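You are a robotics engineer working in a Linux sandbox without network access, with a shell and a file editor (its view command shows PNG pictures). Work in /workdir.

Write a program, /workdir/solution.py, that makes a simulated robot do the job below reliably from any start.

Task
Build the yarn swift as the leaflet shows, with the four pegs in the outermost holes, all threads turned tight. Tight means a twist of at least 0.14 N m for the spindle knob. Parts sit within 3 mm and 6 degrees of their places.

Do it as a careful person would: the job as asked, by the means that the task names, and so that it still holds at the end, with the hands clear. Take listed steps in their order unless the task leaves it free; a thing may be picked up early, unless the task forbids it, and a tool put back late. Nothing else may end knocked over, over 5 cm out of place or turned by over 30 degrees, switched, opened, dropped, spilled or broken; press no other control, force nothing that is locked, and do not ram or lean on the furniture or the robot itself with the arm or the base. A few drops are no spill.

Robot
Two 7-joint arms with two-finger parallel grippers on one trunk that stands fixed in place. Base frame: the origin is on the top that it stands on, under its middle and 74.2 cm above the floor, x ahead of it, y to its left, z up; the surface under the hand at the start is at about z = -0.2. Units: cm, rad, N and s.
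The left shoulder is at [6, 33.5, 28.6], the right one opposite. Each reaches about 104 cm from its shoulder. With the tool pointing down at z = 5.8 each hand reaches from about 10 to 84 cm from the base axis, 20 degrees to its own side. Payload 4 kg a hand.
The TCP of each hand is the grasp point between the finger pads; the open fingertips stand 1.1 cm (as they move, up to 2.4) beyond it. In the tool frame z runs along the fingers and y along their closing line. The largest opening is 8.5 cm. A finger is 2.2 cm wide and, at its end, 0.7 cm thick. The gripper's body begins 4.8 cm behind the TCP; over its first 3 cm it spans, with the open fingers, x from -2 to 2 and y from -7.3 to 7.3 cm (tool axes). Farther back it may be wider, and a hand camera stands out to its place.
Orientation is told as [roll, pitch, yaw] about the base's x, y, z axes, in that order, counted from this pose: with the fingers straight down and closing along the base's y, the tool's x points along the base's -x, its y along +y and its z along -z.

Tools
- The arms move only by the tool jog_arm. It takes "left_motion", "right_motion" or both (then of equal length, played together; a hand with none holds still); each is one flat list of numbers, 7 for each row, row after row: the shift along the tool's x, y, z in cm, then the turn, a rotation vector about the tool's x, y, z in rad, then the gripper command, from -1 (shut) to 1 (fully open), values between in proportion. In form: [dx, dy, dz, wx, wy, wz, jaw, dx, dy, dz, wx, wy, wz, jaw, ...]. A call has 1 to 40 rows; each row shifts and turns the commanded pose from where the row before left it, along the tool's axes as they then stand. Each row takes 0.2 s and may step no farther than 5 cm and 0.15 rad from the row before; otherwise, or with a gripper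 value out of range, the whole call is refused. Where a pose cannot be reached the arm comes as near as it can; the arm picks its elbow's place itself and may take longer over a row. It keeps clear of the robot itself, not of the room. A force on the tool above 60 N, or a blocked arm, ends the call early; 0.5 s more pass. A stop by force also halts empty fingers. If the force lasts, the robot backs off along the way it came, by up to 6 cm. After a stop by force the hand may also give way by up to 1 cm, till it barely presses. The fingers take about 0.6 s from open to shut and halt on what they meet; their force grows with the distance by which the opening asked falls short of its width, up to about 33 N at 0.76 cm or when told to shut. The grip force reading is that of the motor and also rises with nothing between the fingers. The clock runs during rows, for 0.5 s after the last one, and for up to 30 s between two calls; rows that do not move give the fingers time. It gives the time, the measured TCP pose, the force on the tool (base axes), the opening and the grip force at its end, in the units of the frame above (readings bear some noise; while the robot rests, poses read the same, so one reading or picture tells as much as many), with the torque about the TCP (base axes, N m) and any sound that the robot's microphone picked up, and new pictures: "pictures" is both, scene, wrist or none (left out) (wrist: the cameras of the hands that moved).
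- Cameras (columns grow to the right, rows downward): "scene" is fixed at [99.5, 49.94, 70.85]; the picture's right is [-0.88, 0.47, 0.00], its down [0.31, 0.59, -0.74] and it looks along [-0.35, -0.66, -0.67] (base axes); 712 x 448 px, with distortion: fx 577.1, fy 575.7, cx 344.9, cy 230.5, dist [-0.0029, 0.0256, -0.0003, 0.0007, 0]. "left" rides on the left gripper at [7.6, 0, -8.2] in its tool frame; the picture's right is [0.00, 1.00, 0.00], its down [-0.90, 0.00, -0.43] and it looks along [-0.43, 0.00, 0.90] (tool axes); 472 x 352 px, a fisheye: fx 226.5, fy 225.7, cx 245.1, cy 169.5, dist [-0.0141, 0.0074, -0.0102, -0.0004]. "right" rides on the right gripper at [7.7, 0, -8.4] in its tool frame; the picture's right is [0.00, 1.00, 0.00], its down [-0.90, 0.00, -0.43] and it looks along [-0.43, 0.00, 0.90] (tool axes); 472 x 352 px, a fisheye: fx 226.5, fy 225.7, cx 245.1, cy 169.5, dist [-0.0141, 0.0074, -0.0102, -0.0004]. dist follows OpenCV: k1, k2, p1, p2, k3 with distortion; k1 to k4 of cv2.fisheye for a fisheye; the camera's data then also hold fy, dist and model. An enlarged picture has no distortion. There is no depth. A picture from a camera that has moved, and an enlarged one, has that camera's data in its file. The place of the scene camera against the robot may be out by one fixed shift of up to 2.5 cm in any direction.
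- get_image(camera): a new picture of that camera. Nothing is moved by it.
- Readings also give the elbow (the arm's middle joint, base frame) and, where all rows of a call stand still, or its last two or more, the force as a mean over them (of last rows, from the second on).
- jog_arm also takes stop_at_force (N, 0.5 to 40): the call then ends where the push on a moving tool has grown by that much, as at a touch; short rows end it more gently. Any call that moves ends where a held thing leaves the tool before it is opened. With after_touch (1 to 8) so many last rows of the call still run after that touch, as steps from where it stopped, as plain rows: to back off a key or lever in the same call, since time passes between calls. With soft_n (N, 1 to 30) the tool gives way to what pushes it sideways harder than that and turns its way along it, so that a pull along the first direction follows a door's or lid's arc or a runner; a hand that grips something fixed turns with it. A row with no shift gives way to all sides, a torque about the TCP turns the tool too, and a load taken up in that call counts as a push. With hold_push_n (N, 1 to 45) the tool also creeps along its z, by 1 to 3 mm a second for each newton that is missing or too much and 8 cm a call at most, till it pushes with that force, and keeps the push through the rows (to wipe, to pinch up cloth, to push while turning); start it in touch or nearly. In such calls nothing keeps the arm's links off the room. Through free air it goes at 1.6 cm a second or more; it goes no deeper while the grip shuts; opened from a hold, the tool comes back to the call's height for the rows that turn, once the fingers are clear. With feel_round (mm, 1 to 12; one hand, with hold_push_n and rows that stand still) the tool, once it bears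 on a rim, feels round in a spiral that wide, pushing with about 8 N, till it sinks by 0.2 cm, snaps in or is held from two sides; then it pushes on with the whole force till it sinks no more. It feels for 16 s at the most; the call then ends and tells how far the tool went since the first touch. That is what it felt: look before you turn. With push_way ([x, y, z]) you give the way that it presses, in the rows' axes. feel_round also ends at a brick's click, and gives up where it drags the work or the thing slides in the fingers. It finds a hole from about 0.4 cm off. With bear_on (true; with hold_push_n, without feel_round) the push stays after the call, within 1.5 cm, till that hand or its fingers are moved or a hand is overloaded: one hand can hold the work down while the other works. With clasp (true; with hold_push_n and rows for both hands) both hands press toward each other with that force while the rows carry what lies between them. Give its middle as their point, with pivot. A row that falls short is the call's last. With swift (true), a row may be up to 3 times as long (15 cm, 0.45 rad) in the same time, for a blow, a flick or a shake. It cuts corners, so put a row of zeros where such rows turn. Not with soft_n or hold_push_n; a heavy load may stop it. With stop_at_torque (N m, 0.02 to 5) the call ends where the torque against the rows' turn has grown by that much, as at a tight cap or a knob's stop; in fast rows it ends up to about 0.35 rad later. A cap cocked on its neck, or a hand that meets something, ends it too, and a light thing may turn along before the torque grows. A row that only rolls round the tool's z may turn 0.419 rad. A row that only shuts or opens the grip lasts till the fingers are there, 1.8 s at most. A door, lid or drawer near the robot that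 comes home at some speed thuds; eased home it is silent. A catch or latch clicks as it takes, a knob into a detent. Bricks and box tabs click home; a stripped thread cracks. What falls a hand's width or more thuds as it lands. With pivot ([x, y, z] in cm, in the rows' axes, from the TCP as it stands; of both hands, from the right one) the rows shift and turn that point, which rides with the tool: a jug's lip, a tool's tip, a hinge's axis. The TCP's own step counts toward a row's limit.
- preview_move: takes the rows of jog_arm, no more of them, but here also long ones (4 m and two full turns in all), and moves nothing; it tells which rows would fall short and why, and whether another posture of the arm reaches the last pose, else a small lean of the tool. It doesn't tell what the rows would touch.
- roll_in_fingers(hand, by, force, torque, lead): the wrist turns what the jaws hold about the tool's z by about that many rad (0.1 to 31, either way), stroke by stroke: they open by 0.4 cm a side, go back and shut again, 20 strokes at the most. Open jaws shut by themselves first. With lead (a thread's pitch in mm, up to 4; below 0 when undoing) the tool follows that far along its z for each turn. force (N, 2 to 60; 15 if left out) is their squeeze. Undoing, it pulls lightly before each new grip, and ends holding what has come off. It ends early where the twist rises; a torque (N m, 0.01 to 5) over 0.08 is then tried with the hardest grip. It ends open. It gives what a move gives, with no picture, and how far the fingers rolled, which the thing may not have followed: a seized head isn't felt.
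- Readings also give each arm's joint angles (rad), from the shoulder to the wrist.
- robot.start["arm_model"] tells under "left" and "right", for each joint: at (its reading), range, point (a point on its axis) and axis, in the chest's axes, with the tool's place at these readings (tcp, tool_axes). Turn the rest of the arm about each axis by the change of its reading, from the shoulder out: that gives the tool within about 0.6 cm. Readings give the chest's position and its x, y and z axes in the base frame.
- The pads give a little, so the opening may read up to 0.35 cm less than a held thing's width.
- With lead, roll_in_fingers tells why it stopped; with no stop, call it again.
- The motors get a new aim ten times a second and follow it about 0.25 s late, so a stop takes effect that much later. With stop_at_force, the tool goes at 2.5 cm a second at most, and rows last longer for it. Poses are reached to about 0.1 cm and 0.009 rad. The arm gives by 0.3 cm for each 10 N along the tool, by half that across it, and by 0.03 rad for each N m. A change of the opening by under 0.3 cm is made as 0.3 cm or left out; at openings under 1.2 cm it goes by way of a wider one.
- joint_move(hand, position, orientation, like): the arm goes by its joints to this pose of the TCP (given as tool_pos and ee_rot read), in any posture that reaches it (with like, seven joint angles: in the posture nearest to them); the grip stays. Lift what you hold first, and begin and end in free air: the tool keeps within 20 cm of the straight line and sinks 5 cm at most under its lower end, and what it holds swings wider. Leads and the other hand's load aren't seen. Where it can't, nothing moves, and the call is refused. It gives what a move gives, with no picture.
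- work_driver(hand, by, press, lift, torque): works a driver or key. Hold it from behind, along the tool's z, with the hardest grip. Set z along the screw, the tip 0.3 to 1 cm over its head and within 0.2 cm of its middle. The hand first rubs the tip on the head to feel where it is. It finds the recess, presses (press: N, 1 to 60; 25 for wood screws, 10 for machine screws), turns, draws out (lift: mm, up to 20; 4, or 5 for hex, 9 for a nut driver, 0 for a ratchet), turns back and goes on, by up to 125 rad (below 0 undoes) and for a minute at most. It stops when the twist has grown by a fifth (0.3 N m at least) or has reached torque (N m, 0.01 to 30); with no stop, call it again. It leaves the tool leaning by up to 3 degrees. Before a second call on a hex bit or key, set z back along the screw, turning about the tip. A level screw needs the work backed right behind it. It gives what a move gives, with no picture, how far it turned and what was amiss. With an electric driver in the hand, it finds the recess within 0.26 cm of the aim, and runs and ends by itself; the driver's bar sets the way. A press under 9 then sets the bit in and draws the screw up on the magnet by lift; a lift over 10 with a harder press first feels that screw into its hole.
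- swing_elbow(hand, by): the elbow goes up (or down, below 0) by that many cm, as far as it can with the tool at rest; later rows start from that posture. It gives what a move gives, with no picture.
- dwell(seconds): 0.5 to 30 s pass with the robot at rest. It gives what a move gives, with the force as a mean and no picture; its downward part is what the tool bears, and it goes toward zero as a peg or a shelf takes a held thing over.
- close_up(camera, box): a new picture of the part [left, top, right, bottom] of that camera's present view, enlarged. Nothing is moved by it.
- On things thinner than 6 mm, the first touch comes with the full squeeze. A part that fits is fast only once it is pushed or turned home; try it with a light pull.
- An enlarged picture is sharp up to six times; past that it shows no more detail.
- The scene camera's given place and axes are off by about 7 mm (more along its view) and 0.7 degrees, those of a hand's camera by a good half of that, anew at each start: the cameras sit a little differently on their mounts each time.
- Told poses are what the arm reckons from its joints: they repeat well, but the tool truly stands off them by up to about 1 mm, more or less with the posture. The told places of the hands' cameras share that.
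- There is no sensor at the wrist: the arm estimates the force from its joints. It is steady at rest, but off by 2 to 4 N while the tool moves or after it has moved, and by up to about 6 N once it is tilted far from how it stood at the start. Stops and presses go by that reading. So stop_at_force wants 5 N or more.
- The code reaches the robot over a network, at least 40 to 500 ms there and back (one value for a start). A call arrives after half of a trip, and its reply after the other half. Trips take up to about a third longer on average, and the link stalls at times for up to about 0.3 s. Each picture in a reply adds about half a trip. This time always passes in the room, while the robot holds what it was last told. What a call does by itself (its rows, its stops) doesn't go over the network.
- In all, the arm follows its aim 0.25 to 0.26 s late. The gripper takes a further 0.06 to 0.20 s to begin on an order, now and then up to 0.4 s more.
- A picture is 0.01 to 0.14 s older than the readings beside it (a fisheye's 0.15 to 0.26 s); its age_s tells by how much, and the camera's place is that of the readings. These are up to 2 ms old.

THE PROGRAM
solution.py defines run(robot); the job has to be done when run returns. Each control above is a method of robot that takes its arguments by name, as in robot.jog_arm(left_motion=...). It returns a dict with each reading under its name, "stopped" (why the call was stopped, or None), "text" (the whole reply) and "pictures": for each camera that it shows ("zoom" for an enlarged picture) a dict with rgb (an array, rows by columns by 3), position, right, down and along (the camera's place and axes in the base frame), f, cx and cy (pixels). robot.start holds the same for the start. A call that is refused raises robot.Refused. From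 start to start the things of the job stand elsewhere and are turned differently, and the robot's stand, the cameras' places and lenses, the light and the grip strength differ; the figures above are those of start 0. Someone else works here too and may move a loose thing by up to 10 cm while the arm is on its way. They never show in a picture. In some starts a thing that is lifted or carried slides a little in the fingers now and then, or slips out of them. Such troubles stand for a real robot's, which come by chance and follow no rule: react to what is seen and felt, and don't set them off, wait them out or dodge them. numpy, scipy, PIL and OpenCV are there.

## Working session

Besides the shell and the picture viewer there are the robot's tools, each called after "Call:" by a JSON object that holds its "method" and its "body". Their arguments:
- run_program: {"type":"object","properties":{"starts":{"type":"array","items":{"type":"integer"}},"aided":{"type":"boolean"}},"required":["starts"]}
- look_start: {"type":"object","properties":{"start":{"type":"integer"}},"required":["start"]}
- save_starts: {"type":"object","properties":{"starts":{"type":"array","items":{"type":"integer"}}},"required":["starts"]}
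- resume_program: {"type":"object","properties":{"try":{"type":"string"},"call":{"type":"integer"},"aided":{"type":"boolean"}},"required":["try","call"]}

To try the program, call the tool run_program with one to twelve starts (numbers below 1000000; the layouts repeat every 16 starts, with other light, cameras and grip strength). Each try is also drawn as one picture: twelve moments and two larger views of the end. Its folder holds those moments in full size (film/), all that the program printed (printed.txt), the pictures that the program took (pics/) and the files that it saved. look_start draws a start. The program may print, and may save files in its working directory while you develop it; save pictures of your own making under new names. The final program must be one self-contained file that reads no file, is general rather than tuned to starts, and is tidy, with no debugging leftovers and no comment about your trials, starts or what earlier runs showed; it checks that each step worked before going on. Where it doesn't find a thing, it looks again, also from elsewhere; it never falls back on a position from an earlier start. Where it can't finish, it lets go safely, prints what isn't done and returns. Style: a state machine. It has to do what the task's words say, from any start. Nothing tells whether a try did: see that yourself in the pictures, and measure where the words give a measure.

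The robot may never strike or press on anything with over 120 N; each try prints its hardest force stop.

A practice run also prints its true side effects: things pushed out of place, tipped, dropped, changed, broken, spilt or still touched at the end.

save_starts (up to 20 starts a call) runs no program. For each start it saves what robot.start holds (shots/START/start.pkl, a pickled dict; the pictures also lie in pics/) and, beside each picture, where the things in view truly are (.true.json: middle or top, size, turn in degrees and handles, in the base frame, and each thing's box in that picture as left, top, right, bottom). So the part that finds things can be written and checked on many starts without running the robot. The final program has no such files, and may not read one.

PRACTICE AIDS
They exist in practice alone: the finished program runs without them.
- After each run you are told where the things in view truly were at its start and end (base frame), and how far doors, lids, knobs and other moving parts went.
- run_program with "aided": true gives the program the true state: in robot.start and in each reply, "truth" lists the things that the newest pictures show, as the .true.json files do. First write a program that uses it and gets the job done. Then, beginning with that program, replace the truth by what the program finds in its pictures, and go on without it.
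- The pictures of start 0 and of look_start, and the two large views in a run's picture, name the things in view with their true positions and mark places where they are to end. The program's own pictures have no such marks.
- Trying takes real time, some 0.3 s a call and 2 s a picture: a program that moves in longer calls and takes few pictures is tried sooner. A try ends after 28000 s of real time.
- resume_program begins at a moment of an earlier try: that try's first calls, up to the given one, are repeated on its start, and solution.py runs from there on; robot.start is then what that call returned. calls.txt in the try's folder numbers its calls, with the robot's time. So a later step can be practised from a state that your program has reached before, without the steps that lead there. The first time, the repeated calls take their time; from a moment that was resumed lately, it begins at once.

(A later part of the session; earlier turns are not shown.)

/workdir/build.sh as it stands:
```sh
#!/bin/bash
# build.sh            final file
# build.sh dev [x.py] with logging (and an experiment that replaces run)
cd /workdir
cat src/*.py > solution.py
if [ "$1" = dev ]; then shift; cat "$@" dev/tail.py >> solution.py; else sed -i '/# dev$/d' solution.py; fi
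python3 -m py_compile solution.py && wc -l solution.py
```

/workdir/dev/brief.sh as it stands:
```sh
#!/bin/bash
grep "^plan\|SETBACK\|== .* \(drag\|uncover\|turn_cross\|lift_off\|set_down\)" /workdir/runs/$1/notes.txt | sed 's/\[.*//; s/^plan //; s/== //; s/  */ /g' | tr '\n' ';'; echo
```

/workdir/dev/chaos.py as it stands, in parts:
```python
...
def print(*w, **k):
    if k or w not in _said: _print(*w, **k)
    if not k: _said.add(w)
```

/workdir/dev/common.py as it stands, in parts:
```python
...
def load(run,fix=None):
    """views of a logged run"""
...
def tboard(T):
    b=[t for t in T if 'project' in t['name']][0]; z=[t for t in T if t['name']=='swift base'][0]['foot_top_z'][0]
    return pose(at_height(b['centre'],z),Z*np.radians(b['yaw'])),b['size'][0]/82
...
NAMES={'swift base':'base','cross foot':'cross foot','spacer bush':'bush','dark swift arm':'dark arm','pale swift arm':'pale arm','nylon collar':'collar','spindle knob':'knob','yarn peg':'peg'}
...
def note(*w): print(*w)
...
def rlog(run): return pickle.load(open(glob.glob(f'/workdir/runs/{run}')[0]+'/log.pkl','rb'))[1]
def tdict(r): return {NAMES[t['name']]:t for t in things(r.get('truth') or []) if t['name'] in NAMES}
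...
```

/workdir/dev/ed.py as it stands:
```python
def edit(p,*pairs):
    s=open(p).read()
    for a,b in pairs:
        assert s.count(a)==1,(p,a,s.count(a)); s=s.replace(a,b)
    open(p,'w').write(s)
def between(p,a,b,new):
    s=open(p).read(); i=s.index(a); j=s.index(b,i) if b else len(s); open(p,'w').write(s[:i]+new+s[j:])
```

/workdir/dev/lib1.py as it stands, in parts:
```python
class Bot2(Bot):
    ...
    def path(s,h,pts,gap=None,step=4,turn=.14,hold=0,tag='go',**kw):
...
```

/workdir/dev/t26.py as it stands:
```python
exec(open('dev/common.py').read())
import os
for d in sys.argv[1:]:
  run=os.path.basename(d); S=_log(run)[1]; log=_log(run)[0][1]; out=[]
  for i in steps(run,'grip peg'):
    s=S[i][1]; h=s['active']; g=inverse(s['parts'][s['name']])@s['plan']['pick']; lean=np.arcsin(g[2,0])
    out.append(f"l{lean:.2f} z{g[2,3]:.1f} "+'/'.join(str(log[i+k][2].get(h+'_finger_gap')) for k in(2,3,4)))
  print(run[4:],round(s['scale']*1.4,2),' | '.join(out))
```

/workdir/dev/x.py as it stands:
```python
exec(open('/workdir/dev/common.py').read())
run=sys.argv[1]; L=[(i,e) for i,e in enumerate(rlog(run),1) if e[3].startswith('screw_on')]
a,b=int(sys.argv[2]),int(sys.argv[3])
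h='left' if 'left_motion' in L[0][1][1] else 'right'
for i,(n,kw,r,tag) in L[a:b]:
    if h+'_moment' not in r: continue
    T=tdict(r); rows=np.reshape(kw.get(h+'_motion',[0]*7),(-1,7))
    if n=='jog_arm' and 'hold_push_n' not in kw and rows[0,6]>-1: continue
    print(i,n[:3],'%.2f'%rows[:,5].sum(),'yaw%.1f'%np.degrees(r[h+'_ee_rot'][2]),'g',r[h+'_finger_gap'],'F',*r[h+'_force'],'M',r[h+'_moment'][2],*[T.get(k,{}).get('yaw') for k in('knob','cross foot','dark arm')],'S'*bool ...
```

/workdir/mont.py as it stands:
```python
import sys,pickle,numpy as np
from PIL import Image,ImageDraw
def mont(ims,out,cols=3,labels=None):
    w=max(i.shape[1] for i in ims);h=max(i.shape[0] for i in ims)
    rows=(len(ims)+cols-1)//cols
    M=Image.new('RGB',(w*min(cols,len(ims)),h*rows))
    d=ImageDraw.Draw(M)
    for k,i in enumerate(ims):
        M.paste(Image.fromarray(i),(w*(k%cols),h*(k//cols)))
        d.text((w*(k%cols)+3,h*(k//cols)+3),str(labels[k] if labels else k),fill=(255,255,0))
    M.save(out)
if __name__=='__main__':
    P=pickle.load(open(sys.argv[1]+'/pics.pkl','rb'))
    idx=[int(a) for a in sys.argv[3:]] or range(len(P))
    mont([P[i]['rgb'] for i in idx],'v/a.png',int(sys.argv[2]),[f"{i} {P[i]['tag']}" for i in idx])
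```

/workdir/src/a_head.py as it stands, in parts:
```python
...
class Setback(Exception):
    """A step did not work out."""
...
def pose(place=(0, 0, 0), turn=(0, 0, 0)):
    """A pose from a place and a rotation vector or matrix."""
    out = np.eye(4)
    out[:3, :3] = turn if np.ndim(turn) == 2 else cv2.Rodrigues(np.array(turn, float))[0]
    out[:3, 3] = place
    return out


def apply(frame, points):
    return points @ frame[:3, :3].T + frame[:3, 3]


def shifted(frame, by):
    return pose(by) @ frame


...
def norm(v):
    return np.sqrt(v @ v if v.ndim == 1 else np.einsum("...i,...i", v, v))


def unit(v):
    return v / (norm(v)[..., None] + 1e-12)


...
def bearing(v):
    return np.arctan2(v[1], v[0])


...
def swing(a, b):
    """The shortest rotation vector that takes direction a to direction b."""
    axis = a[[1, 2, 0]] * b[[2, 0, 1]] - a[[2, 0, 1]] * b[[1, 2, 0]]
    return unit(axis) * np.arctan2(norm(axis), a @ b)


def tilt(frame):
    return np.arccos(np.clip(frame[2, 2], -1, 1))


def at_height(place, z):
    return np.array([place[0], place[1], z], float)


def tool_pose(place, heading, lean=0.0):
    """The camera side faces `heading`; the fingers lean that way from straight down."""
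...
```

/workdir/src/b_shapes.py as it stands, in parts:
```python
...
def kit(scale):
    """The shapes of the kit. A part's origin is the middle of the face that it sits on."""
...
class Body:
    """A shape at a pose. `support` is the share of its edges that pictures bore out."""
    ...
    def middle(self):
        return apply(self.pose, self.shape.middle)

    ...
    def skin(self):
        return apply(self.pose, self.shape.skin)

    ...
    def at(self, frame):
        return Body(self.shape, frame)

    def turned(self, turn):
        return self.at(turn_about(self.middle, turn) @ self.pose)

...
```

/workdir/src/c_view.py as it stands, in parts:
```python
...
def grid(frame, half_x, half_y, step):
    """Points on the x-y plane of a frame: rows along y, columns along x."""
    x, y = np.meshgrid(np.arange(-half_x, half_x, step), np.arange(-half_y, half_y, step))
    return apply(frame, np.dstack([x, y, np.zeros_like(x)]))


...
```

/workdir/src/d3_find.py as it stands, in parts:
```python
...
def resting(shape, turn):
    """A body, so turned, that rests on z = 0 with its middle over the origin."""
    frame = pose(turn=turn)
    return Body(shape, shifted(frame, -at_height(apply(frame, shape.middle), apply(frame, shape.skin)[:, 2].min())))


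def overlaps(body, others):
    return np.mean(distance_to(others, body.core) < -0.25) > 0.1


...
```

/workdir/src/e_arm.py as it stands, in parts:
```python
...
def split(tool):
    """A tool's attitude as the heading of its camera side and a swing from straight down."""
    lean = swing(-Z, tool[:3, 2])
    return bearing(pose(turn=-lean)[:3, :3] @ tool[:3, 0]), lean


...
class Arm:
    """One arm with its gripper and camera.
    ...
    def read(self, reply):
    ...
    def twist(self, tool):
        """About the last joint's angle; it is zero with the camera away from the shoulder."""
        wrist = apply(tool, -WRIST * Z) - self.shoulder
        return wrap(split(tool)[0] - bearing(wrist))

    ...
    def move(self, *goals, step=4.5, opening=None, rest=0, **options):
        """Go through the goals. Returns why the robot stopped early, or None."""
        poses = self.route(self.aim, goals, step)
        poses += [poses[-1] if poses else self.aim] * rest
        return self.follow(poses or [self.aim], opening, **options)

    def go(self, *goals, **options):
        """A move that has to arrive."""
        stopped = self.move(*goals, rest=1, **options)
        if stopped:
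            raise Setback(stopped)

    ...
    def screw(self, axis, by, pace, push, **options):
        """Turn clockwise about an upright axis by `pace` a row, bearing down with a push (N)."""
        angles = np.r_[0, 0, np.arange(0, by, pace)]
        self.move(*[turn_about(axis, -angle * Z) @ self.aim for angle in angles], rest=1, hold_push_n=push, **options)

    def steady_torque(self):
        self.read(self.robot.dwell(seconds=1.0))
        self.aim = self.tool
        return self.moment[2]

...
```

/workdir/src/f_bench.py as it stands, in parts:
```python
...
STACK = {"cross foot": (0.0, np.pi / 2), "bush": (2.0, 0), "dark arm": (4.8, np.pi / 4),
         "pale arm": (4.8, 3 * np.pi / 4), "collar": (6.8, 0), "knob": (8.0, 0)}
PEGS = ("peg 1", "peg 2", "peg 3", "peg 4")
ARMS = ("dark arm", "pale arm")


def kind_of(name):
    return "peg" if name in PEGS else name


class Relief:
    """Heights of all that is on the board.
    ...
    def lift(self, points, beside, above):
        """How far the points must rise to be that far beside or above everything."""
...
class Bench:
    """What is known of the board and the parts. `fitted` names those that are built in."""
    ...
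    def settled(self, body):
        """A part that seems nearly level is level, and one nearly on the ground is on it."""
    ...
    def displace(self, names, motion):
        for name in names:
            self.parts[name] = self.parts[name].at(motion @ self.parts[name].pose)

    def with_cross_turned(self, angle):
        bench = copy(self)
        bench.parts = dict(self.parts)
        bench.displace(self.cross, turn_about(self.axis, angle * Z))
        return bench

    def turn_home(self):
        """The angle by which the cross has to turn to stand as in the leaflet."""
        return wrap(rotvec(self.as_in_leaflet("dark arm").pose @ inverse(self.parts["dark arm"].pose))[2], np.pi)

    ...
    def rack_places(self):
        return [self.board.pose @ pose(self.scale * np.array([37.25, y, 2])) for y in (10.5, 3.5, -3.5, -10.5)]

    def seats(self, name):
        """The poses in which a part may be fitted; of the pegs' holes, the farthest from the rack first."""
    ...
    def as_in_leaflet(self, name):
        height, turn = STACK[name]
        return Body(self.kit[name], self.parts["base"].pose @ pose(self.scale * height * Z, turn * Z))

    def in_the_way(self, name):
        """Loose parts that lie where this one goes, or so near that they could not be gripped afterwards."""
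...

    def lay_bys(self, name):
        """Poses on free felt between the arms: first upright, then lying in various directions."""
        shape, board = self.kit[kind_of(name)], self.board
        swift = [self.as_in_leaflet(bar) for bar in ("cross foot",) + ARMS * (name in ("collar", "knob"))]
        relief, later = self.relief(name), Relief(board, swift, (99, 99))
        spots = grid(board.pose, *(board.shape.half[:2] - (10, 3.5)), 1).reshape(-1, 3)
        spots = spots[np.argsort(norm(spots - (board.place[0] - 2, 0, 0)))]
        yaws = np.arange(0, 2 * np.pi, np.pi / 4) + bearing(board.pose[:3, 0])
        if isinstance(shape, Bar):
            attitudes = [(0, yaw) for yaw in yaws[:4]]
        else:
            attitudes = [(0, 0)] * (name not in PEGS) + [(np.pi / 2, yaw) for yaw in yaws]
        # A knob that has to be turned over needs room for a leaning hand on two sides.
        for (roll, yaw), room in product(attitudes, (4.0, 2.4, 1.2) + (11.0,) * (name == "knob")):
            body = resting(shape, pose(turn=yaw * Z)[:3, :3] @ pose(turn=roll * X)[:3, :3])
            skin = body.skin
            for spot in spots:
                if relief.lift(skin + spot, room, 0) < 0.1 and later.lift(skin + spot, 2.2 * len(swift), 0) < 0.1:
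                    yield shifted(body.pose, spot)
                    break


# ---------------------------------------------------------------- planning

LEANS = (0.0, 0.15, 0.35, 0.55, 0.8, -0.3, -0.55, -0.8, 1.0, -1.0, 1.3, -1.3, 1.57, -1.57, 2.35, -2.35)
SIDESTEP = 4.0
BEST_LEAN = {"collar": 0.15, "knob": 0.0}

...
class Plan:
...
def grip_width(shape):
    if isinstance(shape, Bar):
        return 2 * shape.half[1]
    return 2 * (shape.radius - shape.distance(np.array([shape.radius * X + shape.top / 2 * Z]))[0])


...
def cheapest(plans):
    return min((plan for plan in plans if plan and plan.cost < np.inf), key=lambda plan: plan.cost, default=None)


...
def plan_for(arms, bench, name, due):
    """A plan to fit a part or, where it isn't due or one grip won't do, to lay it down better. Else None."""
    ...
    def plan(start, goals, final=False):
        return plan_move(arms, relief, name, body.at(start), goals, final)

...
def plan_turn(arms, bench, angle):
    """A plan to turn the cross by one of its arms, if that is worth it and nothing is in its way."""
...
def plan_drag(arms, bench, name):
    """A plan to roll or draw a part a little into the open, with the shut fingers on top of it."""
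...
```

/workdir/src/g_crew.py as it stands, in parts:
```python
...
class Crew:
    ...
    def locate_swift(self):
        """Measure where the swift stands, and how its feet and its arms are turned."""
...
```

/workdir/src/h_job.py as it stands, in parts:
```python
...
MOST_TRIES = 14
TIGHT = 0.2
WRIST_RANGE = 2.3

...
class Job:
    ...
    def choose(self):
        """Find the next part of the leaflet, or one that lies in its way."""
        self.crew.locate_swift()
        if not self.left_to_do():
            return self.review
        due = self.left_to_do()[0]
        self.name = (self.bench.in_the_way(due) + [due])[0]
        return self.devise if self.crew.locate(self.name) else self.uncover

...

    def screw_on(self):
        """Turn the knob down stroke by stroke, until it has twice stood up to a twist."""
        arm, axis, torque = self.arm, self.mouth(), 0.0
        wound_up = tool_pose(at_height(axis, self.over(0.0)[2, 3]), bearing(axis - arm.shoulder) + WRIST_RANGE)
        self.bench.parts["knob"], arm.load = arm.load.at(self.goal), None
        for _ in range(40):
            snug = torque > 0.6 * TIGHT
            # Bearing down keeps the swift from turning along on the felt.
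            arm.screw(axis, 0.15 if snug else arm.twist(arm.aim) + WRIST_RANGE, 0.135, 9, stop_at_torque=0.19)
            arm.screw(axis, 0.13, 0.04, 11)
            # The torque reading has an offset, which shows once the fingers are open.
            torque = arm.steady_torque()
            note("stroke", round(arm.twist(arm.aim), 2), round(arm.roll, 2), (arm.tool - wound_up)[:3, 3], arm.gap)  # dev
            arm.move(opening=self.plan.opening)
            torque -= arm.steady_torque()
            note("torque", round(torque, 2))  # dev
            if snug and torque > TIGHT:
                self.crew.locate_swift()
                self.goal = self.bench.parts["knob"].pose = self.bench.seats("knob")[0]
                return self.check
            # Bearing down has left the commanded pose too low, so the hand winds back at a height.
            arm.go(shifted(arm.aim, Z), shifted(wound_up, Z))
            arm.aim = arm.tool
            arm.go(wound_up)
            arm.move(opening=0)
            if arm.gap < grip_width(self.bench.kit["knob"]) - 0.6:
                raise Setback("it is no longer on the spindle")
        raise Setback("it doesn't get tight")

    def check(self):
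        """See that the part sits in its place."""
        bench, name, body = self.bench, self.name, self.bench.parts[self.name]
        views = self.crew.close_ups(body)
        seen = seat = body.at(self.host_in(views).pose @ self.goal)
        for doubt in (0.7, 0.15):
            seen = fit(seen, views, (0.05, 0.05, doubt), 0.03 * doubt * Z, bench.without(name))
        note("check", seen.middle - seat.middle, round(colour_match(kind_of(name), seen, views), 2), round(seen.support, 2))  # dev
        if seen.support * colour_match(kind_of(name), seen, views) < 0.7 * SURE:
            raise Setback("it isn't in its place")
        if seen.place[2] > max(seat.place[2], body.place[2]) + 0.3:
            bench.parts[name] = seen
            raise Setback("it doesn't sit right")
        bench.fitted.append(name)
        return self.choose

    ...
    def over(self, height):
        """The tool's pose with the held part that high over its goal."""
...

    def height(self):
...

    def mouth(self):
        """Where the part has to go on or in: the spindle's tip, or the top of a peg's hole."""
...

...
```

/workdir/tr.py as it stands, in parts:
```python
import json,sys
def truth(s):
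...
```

```bash
cd /workdir; python3 dev/x.py 035_start64 -30 999 | grep -v "dwe" ; cat > dev/e9.py <<'E'
import sys; sys.path.insert(0,'/workdir/dev')
from ed import *
between('src/h_job.py','    def screw_on(self):','    def check(self):','''    def screw_on(self):
        """Turn the knob down stroke by stroke, until it has twice stood up to a twist."""
        arm, axis, torque = self.arm, self.mouth(), 0.0
        place, wound_up = at_height(axis, self.over(0.0)[2, 3]), bearing(axis - arm.shoulder) + WRIST_RANGE
        self.bench.parts["knob"], arm.load = arm.load.at(self.goal), None
        for _ in range(40):
            # Bearing down keeps the swift from turning along on the felt.
            snug = torque > SNUG
            if not snug:
                arm.screw(axis, arm.twist(arm.aim) + WRIST_RANGE, 0.135, 9, stop_at_torque=0.19)
            arm.screw(axis, 0.13, 0.04, 11)
            # The torque reading has an offset, which shows once the fingers are open.
            torque = arm.steady_torque()
            note("stroke", round(arm.twist(arm.aim), 2), round(arm.roll, 2), arm.tool[:3, 3] - place, arm.gap)  # dev
            arm.move(opening=self.plan.opening)
            torque -= arm.steady_torque()
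            note("torque", round(torque, 2))  # dev
            if snug and torque > TIGHT:
                self.crew.locate_swift()
                self.goal = self.bench.parts["knob"].pose = self.bench.seats("knob")[0]
                return self.check
            # While the wrist has room the pads go back into the same flutes, else it winds back.
            room = arm.twist(arm.aim) + WRIST_RANGE + 0.7 * (torque > SNUG)
            grip = tool_pose(place, split(arm.aim)[0] if room > 0.3 else wound_up)
            # Bearing down has left the commanded pose too low, so that is set right at a height.
            arm.go(shifted(arm.aim, Z), shifted(grip, Z))
            arm.aim = arm.tool
            arm.go(grip)
            arm.move(opening=0)
            if arm.gap < grip_width(self.bench.kit["knob"]) - 0.6:
                raise Setback("it is no longer on the spindle")
        raise Setback("it doesn't get tight")

''')
edit('src/h_job.py',('TIGHT = 0.2\n','SNUG, TIGHT = 0.12, 0.22\n'))
E
python3 dev/e9.py; python3 - <<'E'
import pickle
s=pickle.load(open('/workdir/shots/0/start.pkl','rb')); print(s['arm_model']['left']['range'][6])
E
```

```text
350 jog 0.00 yaw-13.3 g 3.32 F 0.2 1.5 0.4 M 0.12 -13.0 -173.0 -40.0 
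351 jog 0.14 yaw-14.0 g 3.27 F -1.4 0.2 -0.9 M -0.04 -8.0 -170.0 -38.0 S
352 jog 0.12 yaw-20.8 g 3.24 F -2.0 -3.8 11.1 M 0.24 -8.0 -170.0 -38.0 
358 jog 0.00 yaw-13.5 g 3.27 F 0.0 0.0 2.2 M 0.11 -8.0 -170.0 -38.0 
359 jog 4.59 yaw-33.7 g 3.21 F -1.4 -0.2 0.4 M 0.0 -18.0 -177.0 -45.0 S
360 jog 0.12 yaw-39.8 g 3.21 F -1.5 -1.1 10.1 M 0.49 -24.0 178.0 -50.0 
366 jog 0.00 yaw-13.1 g 3.24 F 0.8 2.4 0.8 M 0.19 -24.0 177.0 -50.0 
367 jog 0.13 yaw-13.7 g 3.21 F 0.3 -1.0 0.8 M 0.13 -28.0 172.0 -55.0 S
368 jog 0.12 yaw-19.7 g 3.24 F -2.3 -2.3 11.4 M 0.5 -32.0 169.0 -58.0 
[-3.05433, 3.05433]
```

```bash
cd /workdir; cat runs/035_*/notes.txt | awk '/^stroke/ && $2<-2.3 {d=$3-$2; if(d<m)m=d; if(d>M)M=d} END{print m,M}'; for s in 70 74; do grep -A22 "== 17[0-9] align pale" runs/035_start$s/notes.txt | sed 's/  */ /g' | cut -c1-100; done; python3 dev/t26.py runs/035_* | sed 's/l0.35 z[0-9.]* //g' | cut -c1-110
```

```text
 0.48
== 170 align pale arm
load [0.008 0.029 0.166] [0.001 0.004 0.001] 0.77
load [0.05 0.073 0.126] [ 0.003 -0.002 -0.002] 0.75
load [0.031 0.056 0.153] [-0.002 0.004 -0. ] 0.54
host [ 0.086 -0.122 -0.248] [ 0. 0. -0.014] 0.43
tip [ 0.002 0.017 -0.024]
dark [-0. 0. -0.003] 0.48
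== 174 enter pale arm
enter depth 0.92 [ 0.015 -0.041] [-0.7 -1.3 0.4]
load [0.017 0.046 0.009] [-0.002 0.001 -0.002] 0.72
net depth 0.87
== 178 lower pale arm
lower [ 0.065 -0.001 1.954] [0. 0.6 0.9]
lower [ 0.075 -0.001 2.034] [-0.7 -1.7 -1. ]
== 180 lift_off pale arm
== 181 align pale arm
load [ 0.026 0.021 -0.074] [0. 0.008 0.001] 0.79
load [ 0.012 0.025 -0.078] [0.002 0.007 0.002] 0.78
load [ 0.019 0.021 -0.076] [0.002 0.008 0.002] 0.77
host [ 0.07 -0.142 -0.191] [ 0. 0. -0.007] 0.5
tip [ 0.022 0.01 -0.027]
dark [ 0. 0. -0.001] 0.48
== 185 enter pale arm
== 171 align pale arm
load [-0.09 0.066 0.332] [ 0. -0.072 -0. ] 0.81
load [-0.053 0.037 0.363] [ 0.001 -0.066 -0. ] 0.78
load [-0.065 0.045 0.356] [ 0.004 -0.065 0.001] 0.66
host [ 0.127 -0.021 0.085] [0. 0. 0.] 0.45
tip [ 0.019 -0.006 -0.032]
dark [-0. 0. -0.002] 0.46
== 175 enter pale arm
enter depth 0.91 [ 0.033 -0.099] [ 0.8 -0.8 -1.6]
load [-0.003 -0.037 0.048] [-0.004 0.002 -0.001] 0.69
net depth 0.85
== 179 lower pale arm
lower [ 0.093 -0.049 1.939] [ 0.7 -0.2 -1.6]
lower [ 0.073 -0.029 1.939] [-0.6 -0.4 -2.2]
== 181 lift_off pale arm
== 182 align pale arm
load [ 0.026 -0.022 -0.031] [0. 0.009 0. ] 0.81
load [-0.006 -0.029 -0.081] [0. 0.012 0. ] 0.82
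load [ 0.012 -0.027 -0.056] [0.001 0.011 0. ] 0.65
host [ 0.106 -0.019 0.129] [ 0. 0. -0.] 0.5
tip [ 0.028 0.002 -0.036]
dark [ 0. -0. -0.] 0.58
== 186 enter pale arm
start62 1.32 1.31/1.31/1.31 | 1.31/1.31/1.31 | 1.28/1.28/1.28 | 1.28/1.28/1.28
start63 1.39 1.33/1.33/1.33 | 1.33/1.33/1.33 | 1.4/1.4/1.4 | 1.4/1.4/1.4
start64 1.36 1.35/1.35/1.35 | 1.35/1.35/1.35 | 1.32/1.32/1.32 | 1.35/1.35/1.35
start65 1.32 1.28/1.28/1.28 | 1.28/1.28/1.28 | 1.31/1.31/1.31 | 1.31/1.31/1.31
start66 1.32 1.32/1.32/1.32 | 1.28/1.28/1.28 | 1.32/1.32/1.32 | 1.28/1.28/1.28
start67 1.32 1.33/1.33/1.33 | 1.27/1.27/1.27 | 1.33/1.33/1.33 | 1.27/1.27/1.27
start68 1.34 1.29/1.29/1.29 | 1.29/1.29/1.29 | 1.33/1.33/1.33 | 1.29/1.29/1.29
start69 1.36 1.37/1.37/1.37 | 1.37/1.37/1.37 | 1.33/1.33/1.33 | 1.33/1.33/0.0 | l1.57 z3.1 1.33/1.33/1.33 | l0
start70 1.34 1.28/1.28/1.28 | 1.28/1.28/1.28 | 1.36/1.36/1.36 | 1.36/1.36/1.36
start71 1.31 1.25/1.25/1.25 | 1.29/1.29/1.29 | 1.25/1.25/1.25 | 1.25/1.25/1.25
start72 1.3 1.25/1.25/1.25 | 1.25/1.25/1.25 | 1.27/1.27/1.27 | 1.27/1.27/1.27
start74 1.31 1.27/1.27/1.27 | 1.27/1.27/1.27 | 1.32/1.32/1.32 | 1.32/1.32/1.32
```

```bash
cd /workdir; for r in runs/02[346]_* runs/035_*; do grep "== .* lift_off" $r/notes.txt | cut -d' ' -f4- | sort | uniq -c | sed "s#^ *#${r#runs/} #" | tr '\n' ';'; done; echo; ls -d runs/02[346]_* runs/035_* | wc -l; python3 - <<'E'
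exec(open('/workdir/dev/common.py').read())
for run,a,b in(('035_start70',174,192),('035_start74',175,193)):
    for i,(n,kw,r,tag) in list(enumerate(rlog(run),1))[a:b]:
        T=tdict(r)
        if n=='jog_arm' and tag[:5] in('lower','enter'): print(i,tag[:5],*[f"{T[k]['centre']} {T[k]['yaw']} {T[k]['tilt']}" for k in('dark arm','pale arm') if k in T],'S'*bool(r['stopped']))
E
```

```text
023_start10 4 dark arm;023_start11 1 pale arm;023_start12 4 pale arm;023_start13 3 knob;023_start7 2 knob;024_start12 1 dark arm;024_start12 12 peg 2;024_start13 1 knob;024_start15 1 peg 4;024_start4 1 peg 1;024_start5 1 pale arm;026_start48 1 dark arm;026_start57 1 pale arm;035_start70 1 pale arm;035_start74 1 pale arm;
44
175 enter [58.8, 14.1, 5.8] 133.0 0 [58.9, 14.1, 10.8] -137.0 0 
176 enter [58.8, 14.1, 5.8] 133.0 0 [58.8, 14.0, 9.4] -137.0 0 
177 enter [58.8, 14.1, 5.8] 133.0 0 [58.9, 14.0, 8.0] -137.0 0 
179 lower [58.8, 14.1, 5.8] 133.0 0 [58.9, 14.1, 7.6] -137.0 1 S
180 lower [58.8, 14.1, 5.8] 133.0 0 [58.9, 14.1, 7.7] -137.0 1 S
186 enter [58.8, 14.1, 5.8] 133.0 0 [58.9, 14.1, 10.9] -137.0 0 
187 enter [58.8, 14.1, 5.8] 133.0 0 [58.9, 14.1, 9.4] -137.0 0 
188 enter [58.8, 14.1, 5.8] 133.0 0 [58.9, 14.0, 8.0] -137.0 0 
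190 lower [58.8, 14.1, 5.8] 133.0 0 [58.9, 14.1, 5.7] -137.0 0 
191 lower [58.9, 14.1, 5.8] 133.0 0 [58.9, 14.1, 5.7] -137.0 0 
176 enter [59.2, 11.6, 5.7] -49.0 0 [59.2, 11.6, 10.7] -138.0 0 
177 enter [59.2, 11.6, 5.7] -49.0 0 [59.2, 11.6, 9.3] -138.0 0 
178 enter [59.2, 11.6, 5.7] -49.0 0 [59.2, 11.5, 7.9] -138.0 0 
180 lower [59.2, 11.6, 5.7] -49.0 0 [59.3, 11.6, 7.6] -138.0 1 S
181 lower [59.2, 11.6, 5.7] -49.0 0 [59.3, 11.6, 7.6] -139.0 1 S
187 enter [59.2, 11.6, 5.7] -49.0 0 [59.2, 11.6, 10.7] -139.0 0 
188 enter [59.2, 11.6, 5.7] -49.0 0 [59.2, 11.7, 9.3] -139.0 0 
189 enter [59.2, 11.6, 5.7] -49.0 0 [59.2, 11.6, 7.9] -139.0 0 
191 lower [59.2, 11.6, 5.7] -49.0 0 [59.3, 11.6, 5.6] -139.0 0 
192 lower [59.2, 11.6, 5.7] -49.0 0 [59.3, 11.6, 5.6] -139.0 0 
```

```bash
cd /workdir; cat dev/t15.py; wc -l dev/mock.py; grep -n "def \|^class " dev/mock.py | cut -c1-110; python3 - <<'E'
exec(open('/workdir/dev/common.py').read())
for st in range(16):
    T=truth(st); B,s=tboard(T); I=inverse(B); L=[t for t in T if 'leaflet' in t['name']]; b=[t for t in T if t['name']=='swift base'][0]
    print(st,B[:2,3].round(),round(np.degrees(bearing(B[:3,0]))),round(s,2),apply(I,np.array(b['centre']))[:2].round(),L and apply(I,np.array(L[0]['centre']))[:2].round(),end=' | ')
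E
```

```text
exec(open('dev/common.py').read())
class Fake: pass
for st in map(int,sys.argv[1:]):
    r=Fake(); r.start=pickle.load(open(f'shots/{st}/start.pkl','rb'))
    arms=Arm(r,'left'),Arm(r,'right')
    T=truth(st); B,s=tboard(T); b=Bench(Body(kit(s)['board'],B),s)
    for t in T:
        if t['name'] in NAMES and 'peg' not in t['name']:
            n=NAMES[t['name']]; body=tbody(t,b.kit)
            if n=='base': body=body.at(pose(at_height(t['centre'],B[2,3]),Z*np.radians(t['yaw'])))
            elif t['tilt']>5:
                R=pose(turn=B[:3,0]*np.radians(t['tilt']))[:3,:3]@(body.pose[:3,:3] if 'foot' in n else B[:3,:3])
                body=body.at(pose(t['centre'],R)@pose(-body.shape.middle))
            b.parts[n]=body
    for n,f in zip(PEGS,b.rack_places()): b.parts[n]=Body(b.kit['peg'],f)
    out=[];t0=time.time()
    for due in list(STACK)+list(PEGS):
        for k in range(6):
            n=(b.in_the_way(due)+[due])[0]
            p=plan_for(arms,b,n,n==due)
            if not p: out.append('FAIL '+n); b.parts[n]=b.parts[n].at(b.seats(n)[0]); break
            p.grip=inverse(b.parts[n].pose)@p.pick; p.goal=p.put@inverse(p.grip)
            lean=np.arctan2(p.grip[2,0],abs(p.grip[2,2]))
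            if p.cost>1.5 or not p.final: out.append(f"{n.split()[-1] if 'arm' not in n else n[:4]}{'' if p.final else '*'+str(apply(inverse(B),p.goal[:3,3])[:2].round())}:{p.arm.side[0]} l{lean:.2f}{' MIS%.2f'%p.grip[2,1] if abs(p.grip[2,1])>.01 else ''} c{p.cost:.1f} t{p.arm.twist(b.parts[n].pose@p.grip):.1f}>{p.arm.twist(p.goal@p.grip):.1f}")
            b.parts[n]=b.parts[n].at(p.goal)
            if p.final: break
        b.fitted.append(n)
    print(st,round(time.time()-t0),' | '.join(out))
130 dev/mock.py
5:def boxq(lo,hi):
16:def mesh(sh):
29:class Mock:
31:    def __init__(s,st,slip,seed):
45:    def pic(s,h,box=None):
67:    def reply(s,stopped=None):
72:    def joint_move(s,hand,position,orientation,like):
74:    def get_image(s,camera): return {'pictures':{camera:s.pic(camera)}}
75:    def close_up(s,camera,box):
78:    def dwell(s,seconds): assert .5<=seconds<=30; s.t+=seconds; return s.reply()
79:    def say(s,*w):
82:    def release(s,h):
95:    def jog_arm(s,stop_at_force=None,stop_at_torque=None,hold_push_n=None,**kw):
0 [ 58. -12.] 93 0.98 [15.  0.] [-16.  34.] | 1 [56. -2.] 86 0.94 [14. -0.] [-5. 33.] | 2 [59.  5.] 85 0.94 [14.  0.] [-12.  35.] | 3 [60.  8.] 87 0.94 [14.  0.] [-14.  33.] | 4 [56.  7.] 95 0.96 [14. -0.] [-9. 38.] | 5 [59.  9.] 90 0.97 [15.  0.] [-12.  36.] | 6 [58. -0.] 88 0.96 [14.  0.] [-5. 34.] | 7 [57. -8.] 95 0.93 [14. -0.] [-12.  31.] | 8 [60.  2.] 90 0.93 [14.  0.] [-19.  33.] | 9 [49. -6.] 135 0.98 [15.  0.] [-14.  33.] | 10 [58. -2.] 87 0.94 [14. -0.] [-21.  29.] | 11 [56. -4.] 95 0.97 [14.  0.] [-17.  32.] | 12 [56. 10.] 91 0.94 [14. -0.] [-9. 34.] | 13 [58.  2.] 88 0.93 [14. -0.] [-7. 35.] | 14 [ 58. -12.] 90 0.94 [14. -0.] [-19.  30.] | 15 [56.  6.] 97 0.99 [15. -0.] [-5. 38.] | 
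```

```bash
cd /workdir; python3 - <<'E'
s=open('dev/t15.py').read()
s=s.replace("for st in map(int,sys.argv[1:]):","rng=np.random.default_rng(int(sys.argv[1])); res=Counter()\nfor it in range(int(sys.argv[2])):\n    st=it%16")
s=s.replace("    out=[];t0=time.time()\n","""    odd=it%5==0; P=(rng.uniform(46,52),rng.uniform(-12,0),rng.uniform(125,140)) if odd else (rng.uniform(55,62),rng.uniform(-15,13),rng.uniform(82,99))
    M=pose((P[0],P[1],rng.uniform(-.3,1.)),np.radians(P[2])*Z)@inverse(B); old=b; B=M@B; b=Bench(Body(kit(s)['board'],B),s); b.parts={n:Body(b.kit[kind_of(n)],M@x.pose) for n,x in old.parts.items()}
    out=[];t0=time.time()
""")
s=s.replace("    print(st,round(time.time()-t0),' | '.join(out))","""    F=[o for o in out if 'FAIL' in o]; res[bool(F),odd]+=1
    if F: print(st,np.round(P),F,[(M@old.parts[f[5:]].pose)[:3,3].round() for f in F],flush=True)
print(res)""")
open('dev/t39.py','w').write('"""planner on the 16 arrangements with the board placed at random: SEED COUNT"""\n'+s)
E
export OMP_NUM_THREADS=1 OPENBLAS_NUM_THREADS=1; ./build.sh dev; (timeout 570 python3 dev/mock.py 3 2>&1 | grep -v touch | tail -4 > /tmp/o1 &); timeout 570 python3 dev/t39.py 0 160; cat /tmp/o1
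```

```text
1977 solution.py
7 [ 62. -11.  97.] ['FAIL cross foot'] [array([ 80., -35.,  -0.])]
0 [ 61. -13.  94.] ['FAIL cross foot'] [array([ 80., -41.,   1.])]
12 [ 62. -12.  90.] ['FAIL cross foot'] [array([ 78., -27.,  -0.])]
1 [61.  4. 96.] ['FAIL cross foot'] [array([ 79., -20.,   1.])]
7 [62.  1. 99.] ['FAIL cross foot'] [array([ 81., -21.,   1.])]
  MOCK 339 laid knob -0.1 0.0
The swift is built.
real 134 cpu 133 calls 488 from 5950
3 t 803 off: {}
```

```bash
cd /workdir; python3 - <<'E'
exec(open('/workdir/dev/common.py').read())
for st in range(16):
    T=truth(st); B,s=tboard(T); I=inverse(B)
    for t in T:
        if t['name'] in NAMES and 'peg' not in t['name'] and (t['tilt']>3 or abs(apply(I,np.array(t['centre']))[1])>14): print(st,NAMES[t['name']],t['centre'],t['tilt'],apply(I,np.array(t['centre']))[:2].round(1),round(t['yaw']-np.degrees(bearing(B[:3,0]))),end=' | ')
E
```

```text
0 cross foot [76.2, -40.5, 1.6] 20 [-29.2 -16.9] 4 | 1 cross foot [69.9, -28.3, 1.2] 0 [-25.6 -15.3] -8 | 1 knob [72.1, -11.0, 1.0] 30 [ -8.2 -16.3] -19 | 5 knob [74.4, -1.9, 1.5] 0 [-11.3 -15.5] 56 | 6 knob [73.4, -19.0, 1.2] 0 [-18.1 -15.6] 35 | 7 cross foot [75.1, -31.2, 1.4] 13 [-25.2 -16.2] -189 | 8 cross foot [76.6, -3.9, 0.6] 20 [ -5.6 -16.5] -179 | 11 collar [72.8, -15.0, 0.7] 0 [-12.4 -15.7] 63 | 12 cross foot [72.8, -4.4, 1.0] 21 [-14.9 -16.5] 0 | 12 bush [70.8, 11.7, 1.8] 0 [  1.2 -14.8] -53 | 13 bush [75.4, -10.2, 1.0] 90 [-11.6 -18.3] -171 | 14 knob [73.2, -27.7, 1.7] 0 [-15.4 -15.4] -56 | 
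```

```bash
cd /workdir; cat > dev/e9.py <<'E'
import sys; sys.path.insert(0,'/workdir/dev')
from ed import *
between('src/f_bench.py','    direct = due and plan(body.pose','def plan_turn','''    def by_lay_by(turns):
        lay_bys, options = list(bench.lay_bys(name)), []
        upright = [lay_by for lay_by in lay_bys if tilt(lay_by) < 0.1]
        for lay_by in lay_bys:
            if options and tilt(lay_by) > 0.1 and upright:
                break
            onward = plan(lay_by, seats, True) or tilt(lay_by) > 0.1 and plan(lay_by, upright)
            for turn in turns if onward else ():
                found = plan(body.turned(turn).pose, [shifted(lay_by, norm(turn) * body.shape.half[1] * Z)])
                if found:
                    found.cost += onward.cost + 3 * norm(turn) ** 0.3
                    options.append(found)
        return cheapest(options)

    # A part at the end of the arms' reach is gripped as if it leaned less away from them, or even
    # towards them; it settles when let go.
    up, slanting = body.pose[:3, 2], 0.1 < tilt(body.pose) < 0.7
    straighter = [share * swing(up, Z) for share in ((0, 0.5, 0.75, 1.0) if slanting else (0,))]
    nearer = [swing(up, unit(Z - lean * X)) for lean in (0.06, 0.12, 0.2) if tilt(body.pose) + lean < 0.48]
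    return due and plan(body.pose, seats, True) or by_lay_by(straighter) or nearer and by_lay_by(nearer) or None


''')
E
python3 dev/e9.py; sed -i 's/(rng.uniform(55,62),rng.uniform(-15,13)/(rng.uniform(float((sys.argv+[55])[3]),62),rng.uniform(-15,13)/' dev/t39.py; export OMP_NUM_THREADS=1 OPENBLAS_NUM_THREADS=1; (timeout 570 python3 dev/t39.py 1 96 > /tmp/o1 &); timeout 570 python3 dev/t39.py 2 64 60.5; cat /tmp/o1
```

```text
Counter({(False, False): 51, (False, True): 13})
```

```bash
cd /workdir; cat /tmp/o1; python3 - <<'E'
exec(open('/workdir/dev/common.py').read())
P={}
for st in range(16):
    T=truth(st); B,s=tboard(T); I=inverse(B); K=kit(s); parts={}
    for t in T:
        if t['name'] in NAMES and 'peg' not in t['name']:
            n=NAMES[t['name']]; parts[n]=Body(K[n],pose(at_height(t['centre'],B[2,3]),Z*np.radians(t['yaw']))); P.setdefault(n,[]).append(apply(I,np.array(t['centre']))[:2]/s)
    g=sorted((norm(parts[a].skin[:,None,:2]-parts[b].skin[None,:,:2]).min(),a[:4],b[:4]) for a,b in combinations(parts,2))
    print(st,'%.1f %s/%s'%g[0],end='; ')
for n in P: print('\n',n,np.min(P[n],0).round(),np.median(P[n],0).round(),np.max(P[n],0).round(),end='')
E
```

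```text
0 2.1 dark/pale; 1 1.8 bush/dark; 2 1.9 dark/base; 3 2.1 dark/base; 4 2.1 dark/base; 5 1.6 cros/knob; 6 1.6 cros/knob; 7 1.6 dark/pale; 8 3.1 dark/pale; 9 2.1 dark/base; 10 1.4 dark/pale; 11 1.8 cros/coll; 12 2.5 cros/bush; 13 2.1 dark/base; 14 1.4 cros/bush; 15 1.9 bush/base; 
 cross foot [-33. -18.] [-26. -11.] [ -6. -11.]
 bush [-30. -20.] [-6. -6.] [2. 4.]
 dark arm [-26. -10.] [-20.   5.] [0. 7.]
 pale arm [-25.  11.] [-20.  12.] [-13.  14.]
 collar [-36. -16.] [-9. -5.] [ 3. -1.]
 knob [-33. -17.] [-18.  -4.] [-1.  4.]
 base [15. -0.] [15. -0.] [15.  0.]
```

```bash
cd /workdir; cat > dev/t40.py <<'E'
"""planner on random arrangements: SEED SECONDS"""
exec(open('dev/common.py').read())
class Fake: pass
HOME={'pale arm':(-20,12),'dark arm':(-20,4.7),'cross foot':(-26,-11),'bush':(-5,-5),'collar':(-9,-5),'knob':(-18,-4)}
def arrangement(seed):
    rng=np.random.default_rng(seed); odd=rng.random()<.15; s=rng.uniform(.92,1.)
    P=(rng.uniform(47,51),rng.uniform(-10,-2),rng.uniform(130,140)) if odd else (rng.uniform(55,61),rng.uniform(-14,12),rng.uniform(83,98))
    B=pose((P[0],P[1],rng.uniform(-.3,1.)),np.radians(P[2])*Z); b=Bench(Body(kit(s)['board'],B),s)
    b.parts={'base':Body(b.kit['base'],B@pose(15*s*X))}
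    for n,f in zip(PEGS,b.rack_places()): b.parts[n]=Body(b.kit['peg'],f)
    for n,h in HOME.items():
        bar=isinstance(b.kit[n],Bar)
        for k in range(999):
            p=np.array(h)+(rng.uniform(-1,1,2)*((20,7) if bar else (22,13))*(rng.random()<.7 or k>0)); roll=0 if bar or n=='collar' or rng.random()<.85 else np.pi/2
            if not(-36<p[0]<3 and -17<p[1]<14): continue
            x=resting(b.kit[n],(pose(turn=(rng.uniform(-.15,.15) if bar else rng.uniform(0,7))*Z)@pose(turn=roll*X))[:3,:3]); x=x.at(B@pose(np.r_[p*s,0])@x.pose)
            if norm(x.middle)<86 and min(norm(x.skin[:,None,:2]-o.skin[None,:,:2]).min() for o in b.parts.values())>1.4 and not overlaps(x,list(b.parts.values())): break
        b.parts[n]=x
    return b,odd
r=Fake(); r.start=pickle.load(open('shots/0/start.pkl','rb')); arms=Arm(r,'left'),Arm(r,'right')
def play(b):
    out=[]
    for due in list(STACK)+list(PEGS):
        for k in range(12):
            n=(b.in_the_way(due)+[due])[0]
            for a in (b.turn_home() if b.cross else 0,0,.4,-.4,.8,-.8)[not b.cross:]:
                p=(a==0 or plan_turn(arms,b,a)) and plan_for(arms,b.with_cross_turned(a),n,n==due)
                if p: b=b.with_cross_turned(a); break
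            if not p:
                p=plan_drag(arms,b,n)
                if not p: return out+['FAIL '+n],b,n
                out.append('drag '+n)
            elif not p.final: out.append(n)
            b.displace([n],p.put@inverse(p.pick)); b.parts[n]=b.settled(b.parts[n]) if not p.final else b.parts[n]
            if p.final: break
        else: return out+['FAIL loop '+n],b,n
        b.fitted.append(n)
    return out,b,n
if __name__=='__main__':
    t0=time.time(); seed=int(sys.argv[1]); res=Counter()
    while time.time()-t0<float(sys.argv[2]):
        b,odd=arrangement(seed); out,b,n=play(b); bad='FAIL' in str(out); res['FAIL' if bad else 'drag' if 'drag' in str(out) else 'ok']+=1
        if bad: print(seed,odd*'odd',out[-3:],apply(inverse(b.board.pose),b.parts[n].middle)[:2].round(),b.parts[n].middle[:2].round(),round(tilt(b.parts[n].pose),1),flush=True)
        seed+=1
    print(res)
E
export OMP_NUM_THREADS=1 OPENBLAS_NUM_THREADS=1; (timeout 570 python3 dev/t40.py 1000 500 > /tmp/o1 2>&1 &); timeout 570 python3 dev/t40.py 0 520; cat /tmp/o1
```

```text
28  ['pale arm', 'pale arm', 'FAIL loop pale arm'] [  3. -10.] [ 70. -11.] 0.0
59  ['pale arm', 'pale arm', 'FAIL loop pale arm'] [  5. -13.] [69. -1.] 0.0
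Counter({'ok': 98, 'drag': 2, 'FAIL': 2})
Counter({'ok': 104})
e): 76, (False, True): 20})
```

```bash
cd /workdir; cat > dev/e9.py <<'E'
import sys; sys.path.insert(0,'/workdir/dev')
from ed import *
edit('src/f_bench.py',('''        spots = spots[np.argsort(norm(spots - (board.place[0] - 2, 0, 0)))]
''','''        near_swift = (norm(spots - self.axis) < 23) & (name == "pale arm")
        spots = spots[np.lexsort((norm(spots - (board.place[0] - 2, 0, 0)), near_swift))]
'''))
edit('src/h_job.py',('''        self.name = (self.bench.in_the_way(due) + [due])[0]
''','''        self.name = next((name for name in self.bench.in_the_way(due) if self.tries[name] < MOST_TRIES / 3), due)
'''))
edit('dev/t40.py',("n=(b.in_the_way(due)+[due])[0]","n=([m for m in b.in_the_way(due) if sum(m in o for o in out)<5]+[due])[0]"))
E
python3 dev/e9.py; cat > dev/x.py <<'E'
__name__='x'
exec(open('/workdir/dev/t40.py').read())
for s in (28,59): print(play(arrangement(s)[0])[0])
E
export OMP_NUM_THREADS=1 OPENBLAS_NUM_THREADS=1; (timeout 570 python3 dev/t40.py 2000 500 > /tmp/o2 2>&1 &); python3 dev/x.py; timeout 540 python3 dev/t40.py 200 500; cat /tmp/o2
```

```text
['pale arm', 'pale arm', 'pale arm', 'pale arm', 'pale arm', 'FAIL pale arm']
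['pale arm', 'pale arm', 'pale arm', 'pale arm', 'pale arm', 'FAIL pale arm']
268  ['FAIL cross foot'] [-34. -16.] [ 80. -31.] 0.0
Counter({'ok': 123, 'drag': 2, 'FAIL': 1})
Counter({'ok': 114, 'drag': 1})
```

```bash
cd /workdir; cat > dev/e9.py <<'E'
import sys; sys.path.insert(0,'/workdir/dev')
from ed import *
between('src/f_bench.py','    def lay_bys(self, name):','# ---------------------------------------------------------------- planning','''    def lay_bys(self, name):
        """Poses on free felt between the arms: first upright, then lying in various directions."""
        shape, board = self.kit[kind_of(name)], self.board
        spots = grid(board.pose, *(board.shape.half[:2] - (10, 3.5)), 1).reshape(-1, 3)
        spots = spots[np.argsort(norm(spots - (board.place[0] - 2, 0, 0)))]
        yaws = np.arange(0, 2 * np.pi, np.pi / 4) + bearing(board.pose[:3, 0])
        if isinstance(shape, Bar):
            attitudes = [(0, yaw) for yaw in yaws[:4]]
        else:
            attitudes = [(0, 0)] * (name not in PEGS) + [(np.pi / 2, yaw) for yaw in yaws]
        swift = [self.as_in_leaflet(bar) for bar in ("cross foot",) + ARMS * (name in ("collar", "knob"))]
        relief, later = self.relief(name), Relief(board, swift, (99, 99))

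        def first_free(spots):
            for (roll, yaw), room in product(attitudes, ROOM_TO_TURN_OVER if name == "knob" else ROOM):
                body = resting(shape, pose(turn=yaw * Z)[:3, :3] @ pose(turn=roll * X)[:3, :3])
                skin = body.skin
                for spot in spots:
                    if relief.lift(skin + spot, room, 0) < 0.1 and later.lift(skin + spot, 2.2 * len(swift), 0) < 0.1:
                        yield shifted(body.pose, spot)
                        break

        beyond_cross = spots[norm(spots - self.axis) > 23] if name == "pale arm" else ()
        return list(first_free(beyond_cross)) or list(first_free(spots))


''')
edit('src/f_bench.py',('''ARMS = ("dark arm", "pale arm")
''','''ARMS = ("dark arm", "pale arm")
ROOM = (4.0, 2.4, 1.2)
ROOM_TO_TURN_OVER = ROOM + (11.0,)
'''))
E
python3 dev/e9.py; cat > dev/x.py <<'E'
__name__='x'
exec(open('/workdir/dev/t40.py').read())
for s in (28,59):
    b=arrangement(s)[0]; print({n[:4]:apply(inverse(b.board.pose),x.middle)[:2].round().tolist() for n,x in b.parts.items() if n in STACK}); print(play(b)[0])
E
export OMP_NUM_THREADS=1 OPENBLAS_NUM_THREADS=1; python3 dev/x.py
```

```text
{'pale': [-9.0, 10.0], 'dark': [-34.0, 2.0], 'cros': [-34.0, -4.0], 'bush': [-8.0, -10.0], 'coll': [-9.0, -5.0], 'knob': [-18.0, -4.0]}
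['pale arm']
{'pale': [-3.0, 11.0], 'dark': [-35.0, 3.0], 'cros': [-26.0, -11.0], 'bush': [-16.0, -16.0], 'coll': [-18.0, 7.0], 'knob': [-29.0, -17.0]}
['pale arm', 'pale arm']
```

```bash
cd /workdir; sed -i 's/for lean in (0.06, 0.12, 0.2) if/for lean in (0.06, 0.12, 0.2, 0.3) if/; s/lay_bys, options = list(bench.lay_bys(name)), \[\]/lay_bys, options = bench.lay_bys(name), []/' src/f_bench.py; ./build.sh dev; export OMP_NUM_THREADS=1 OPENBLAS_NUM_THREADS=1; (timeout 570 python3 dev/mock.py 8 2>&1 | grep -v touch | tail -3 > /tmp/o1 &); python3 dev/t15.py $(seq 0 15) | grep -c FAIL; sleep 100; cat /tmp/o1; cp -r src bak/src_036
```

```text
1984 solution.py
0
```

```bash
cd /workdir; sleep 45; cat /tmp/o1; pgrep -f mock.py
```

```text
10781
10787
```

```bash
cd /workdir; while pgrep -f dev/mock.py >/dev/null 2>&1 && [ ! -s /tmp/o1 ]; do sleep 5; done; cat /tmp/o1
```

```text
Not done: peg 4
real 236 cpu 236 calls 668 from 7930
8 t 1062 off: {'peg 4': 10.13}
```

```bash
cd /workdir; grep -n "chdir\|notes" dev/mock.py | cut -c1-200; f=$(ls -t $(find / -name notes.txt -mmin -15 2>/dev/null) | head -1); echo $f; grep -n -m1 "devise peg 4" $f; sed -n "$(grep -n -m1 'devise peg 4' $f | cut -d: -f1),+32p" $f | sed 's/  */ /g' | cut -c1-110
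```

```text
128:    a=sys.argv[1:]+['0','0']; m=Mock(int(a[0]),float(a[1]),int(a[2])); d=f'/tmp/mock{a[0]}'; os.makedirs(d,exist_ok=True); os.chdir(d); open('notes.txt','w')
/tmp/mock8/notes.txt
311:== 493 devise peg 4
== 493 devise peg 4
plan peg 4 0 left True 0.3 [68.849 36.408 6.756] [70.911 27.551 11.221]
== 493 reach peg 4
reach [-0.007 0.004 0. ] 0.55
== 495 grip peg 4
SETBACK the fingers didn't get down to it
== 497 recover peg 4
== 497 choose peg 4
swift dark arm [60.102 15.703 0.103] -0.0 0.65
swift base [60.095 15.696 0.103] -0.0 0.56
inspect peg 4 [69.881 36.412 5.696] 0.55 -> [69.886 36.408 5.696] 0.0 0.72
== 506 devise peg 4
plan peg 4 0 left True 0.3 [68.848 36.408 6.755] [70.911 27.551 11.221]
== 506 reach peg 4
reach [-0.006 0.004 0. ] 0.55
== 508 grip peg 4
SETBACK the fingers didn't get down to it
== 510 recover peg 4
== 510 choose peg 4
swift dark arm [60.102 15.703 0.103] 0.0 0.65
swift base [60.096 15.696 0.103] 0.0 0.56
inspect peg 4 [69.88 36.412 5.696] 0.55 -> [69.887 36.409 5.696] 0.0 0.72
== 519 devise peg 4
plan peg 4 0 left True 0.3 [68.848 36.409 6.755] [70.911 27.551 11.221]
== 519 reach peg 4
reach [-0.007 0.003 0. ] 0.54
== 521 grip peg 4
SETBACK the fingers didn't get down to it
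== 523 recover peg 4
== 523 choose peg 4
swift dark arm [60.102 15.703 0.103] -0.0 0.65
swift base [60.095 15.696 0.103] 0.0 0.56
inspect peg 4 [69.88 36.412 5.696] 0.54 -> [69.886 36.408 5.697] 0.0 0.72
```

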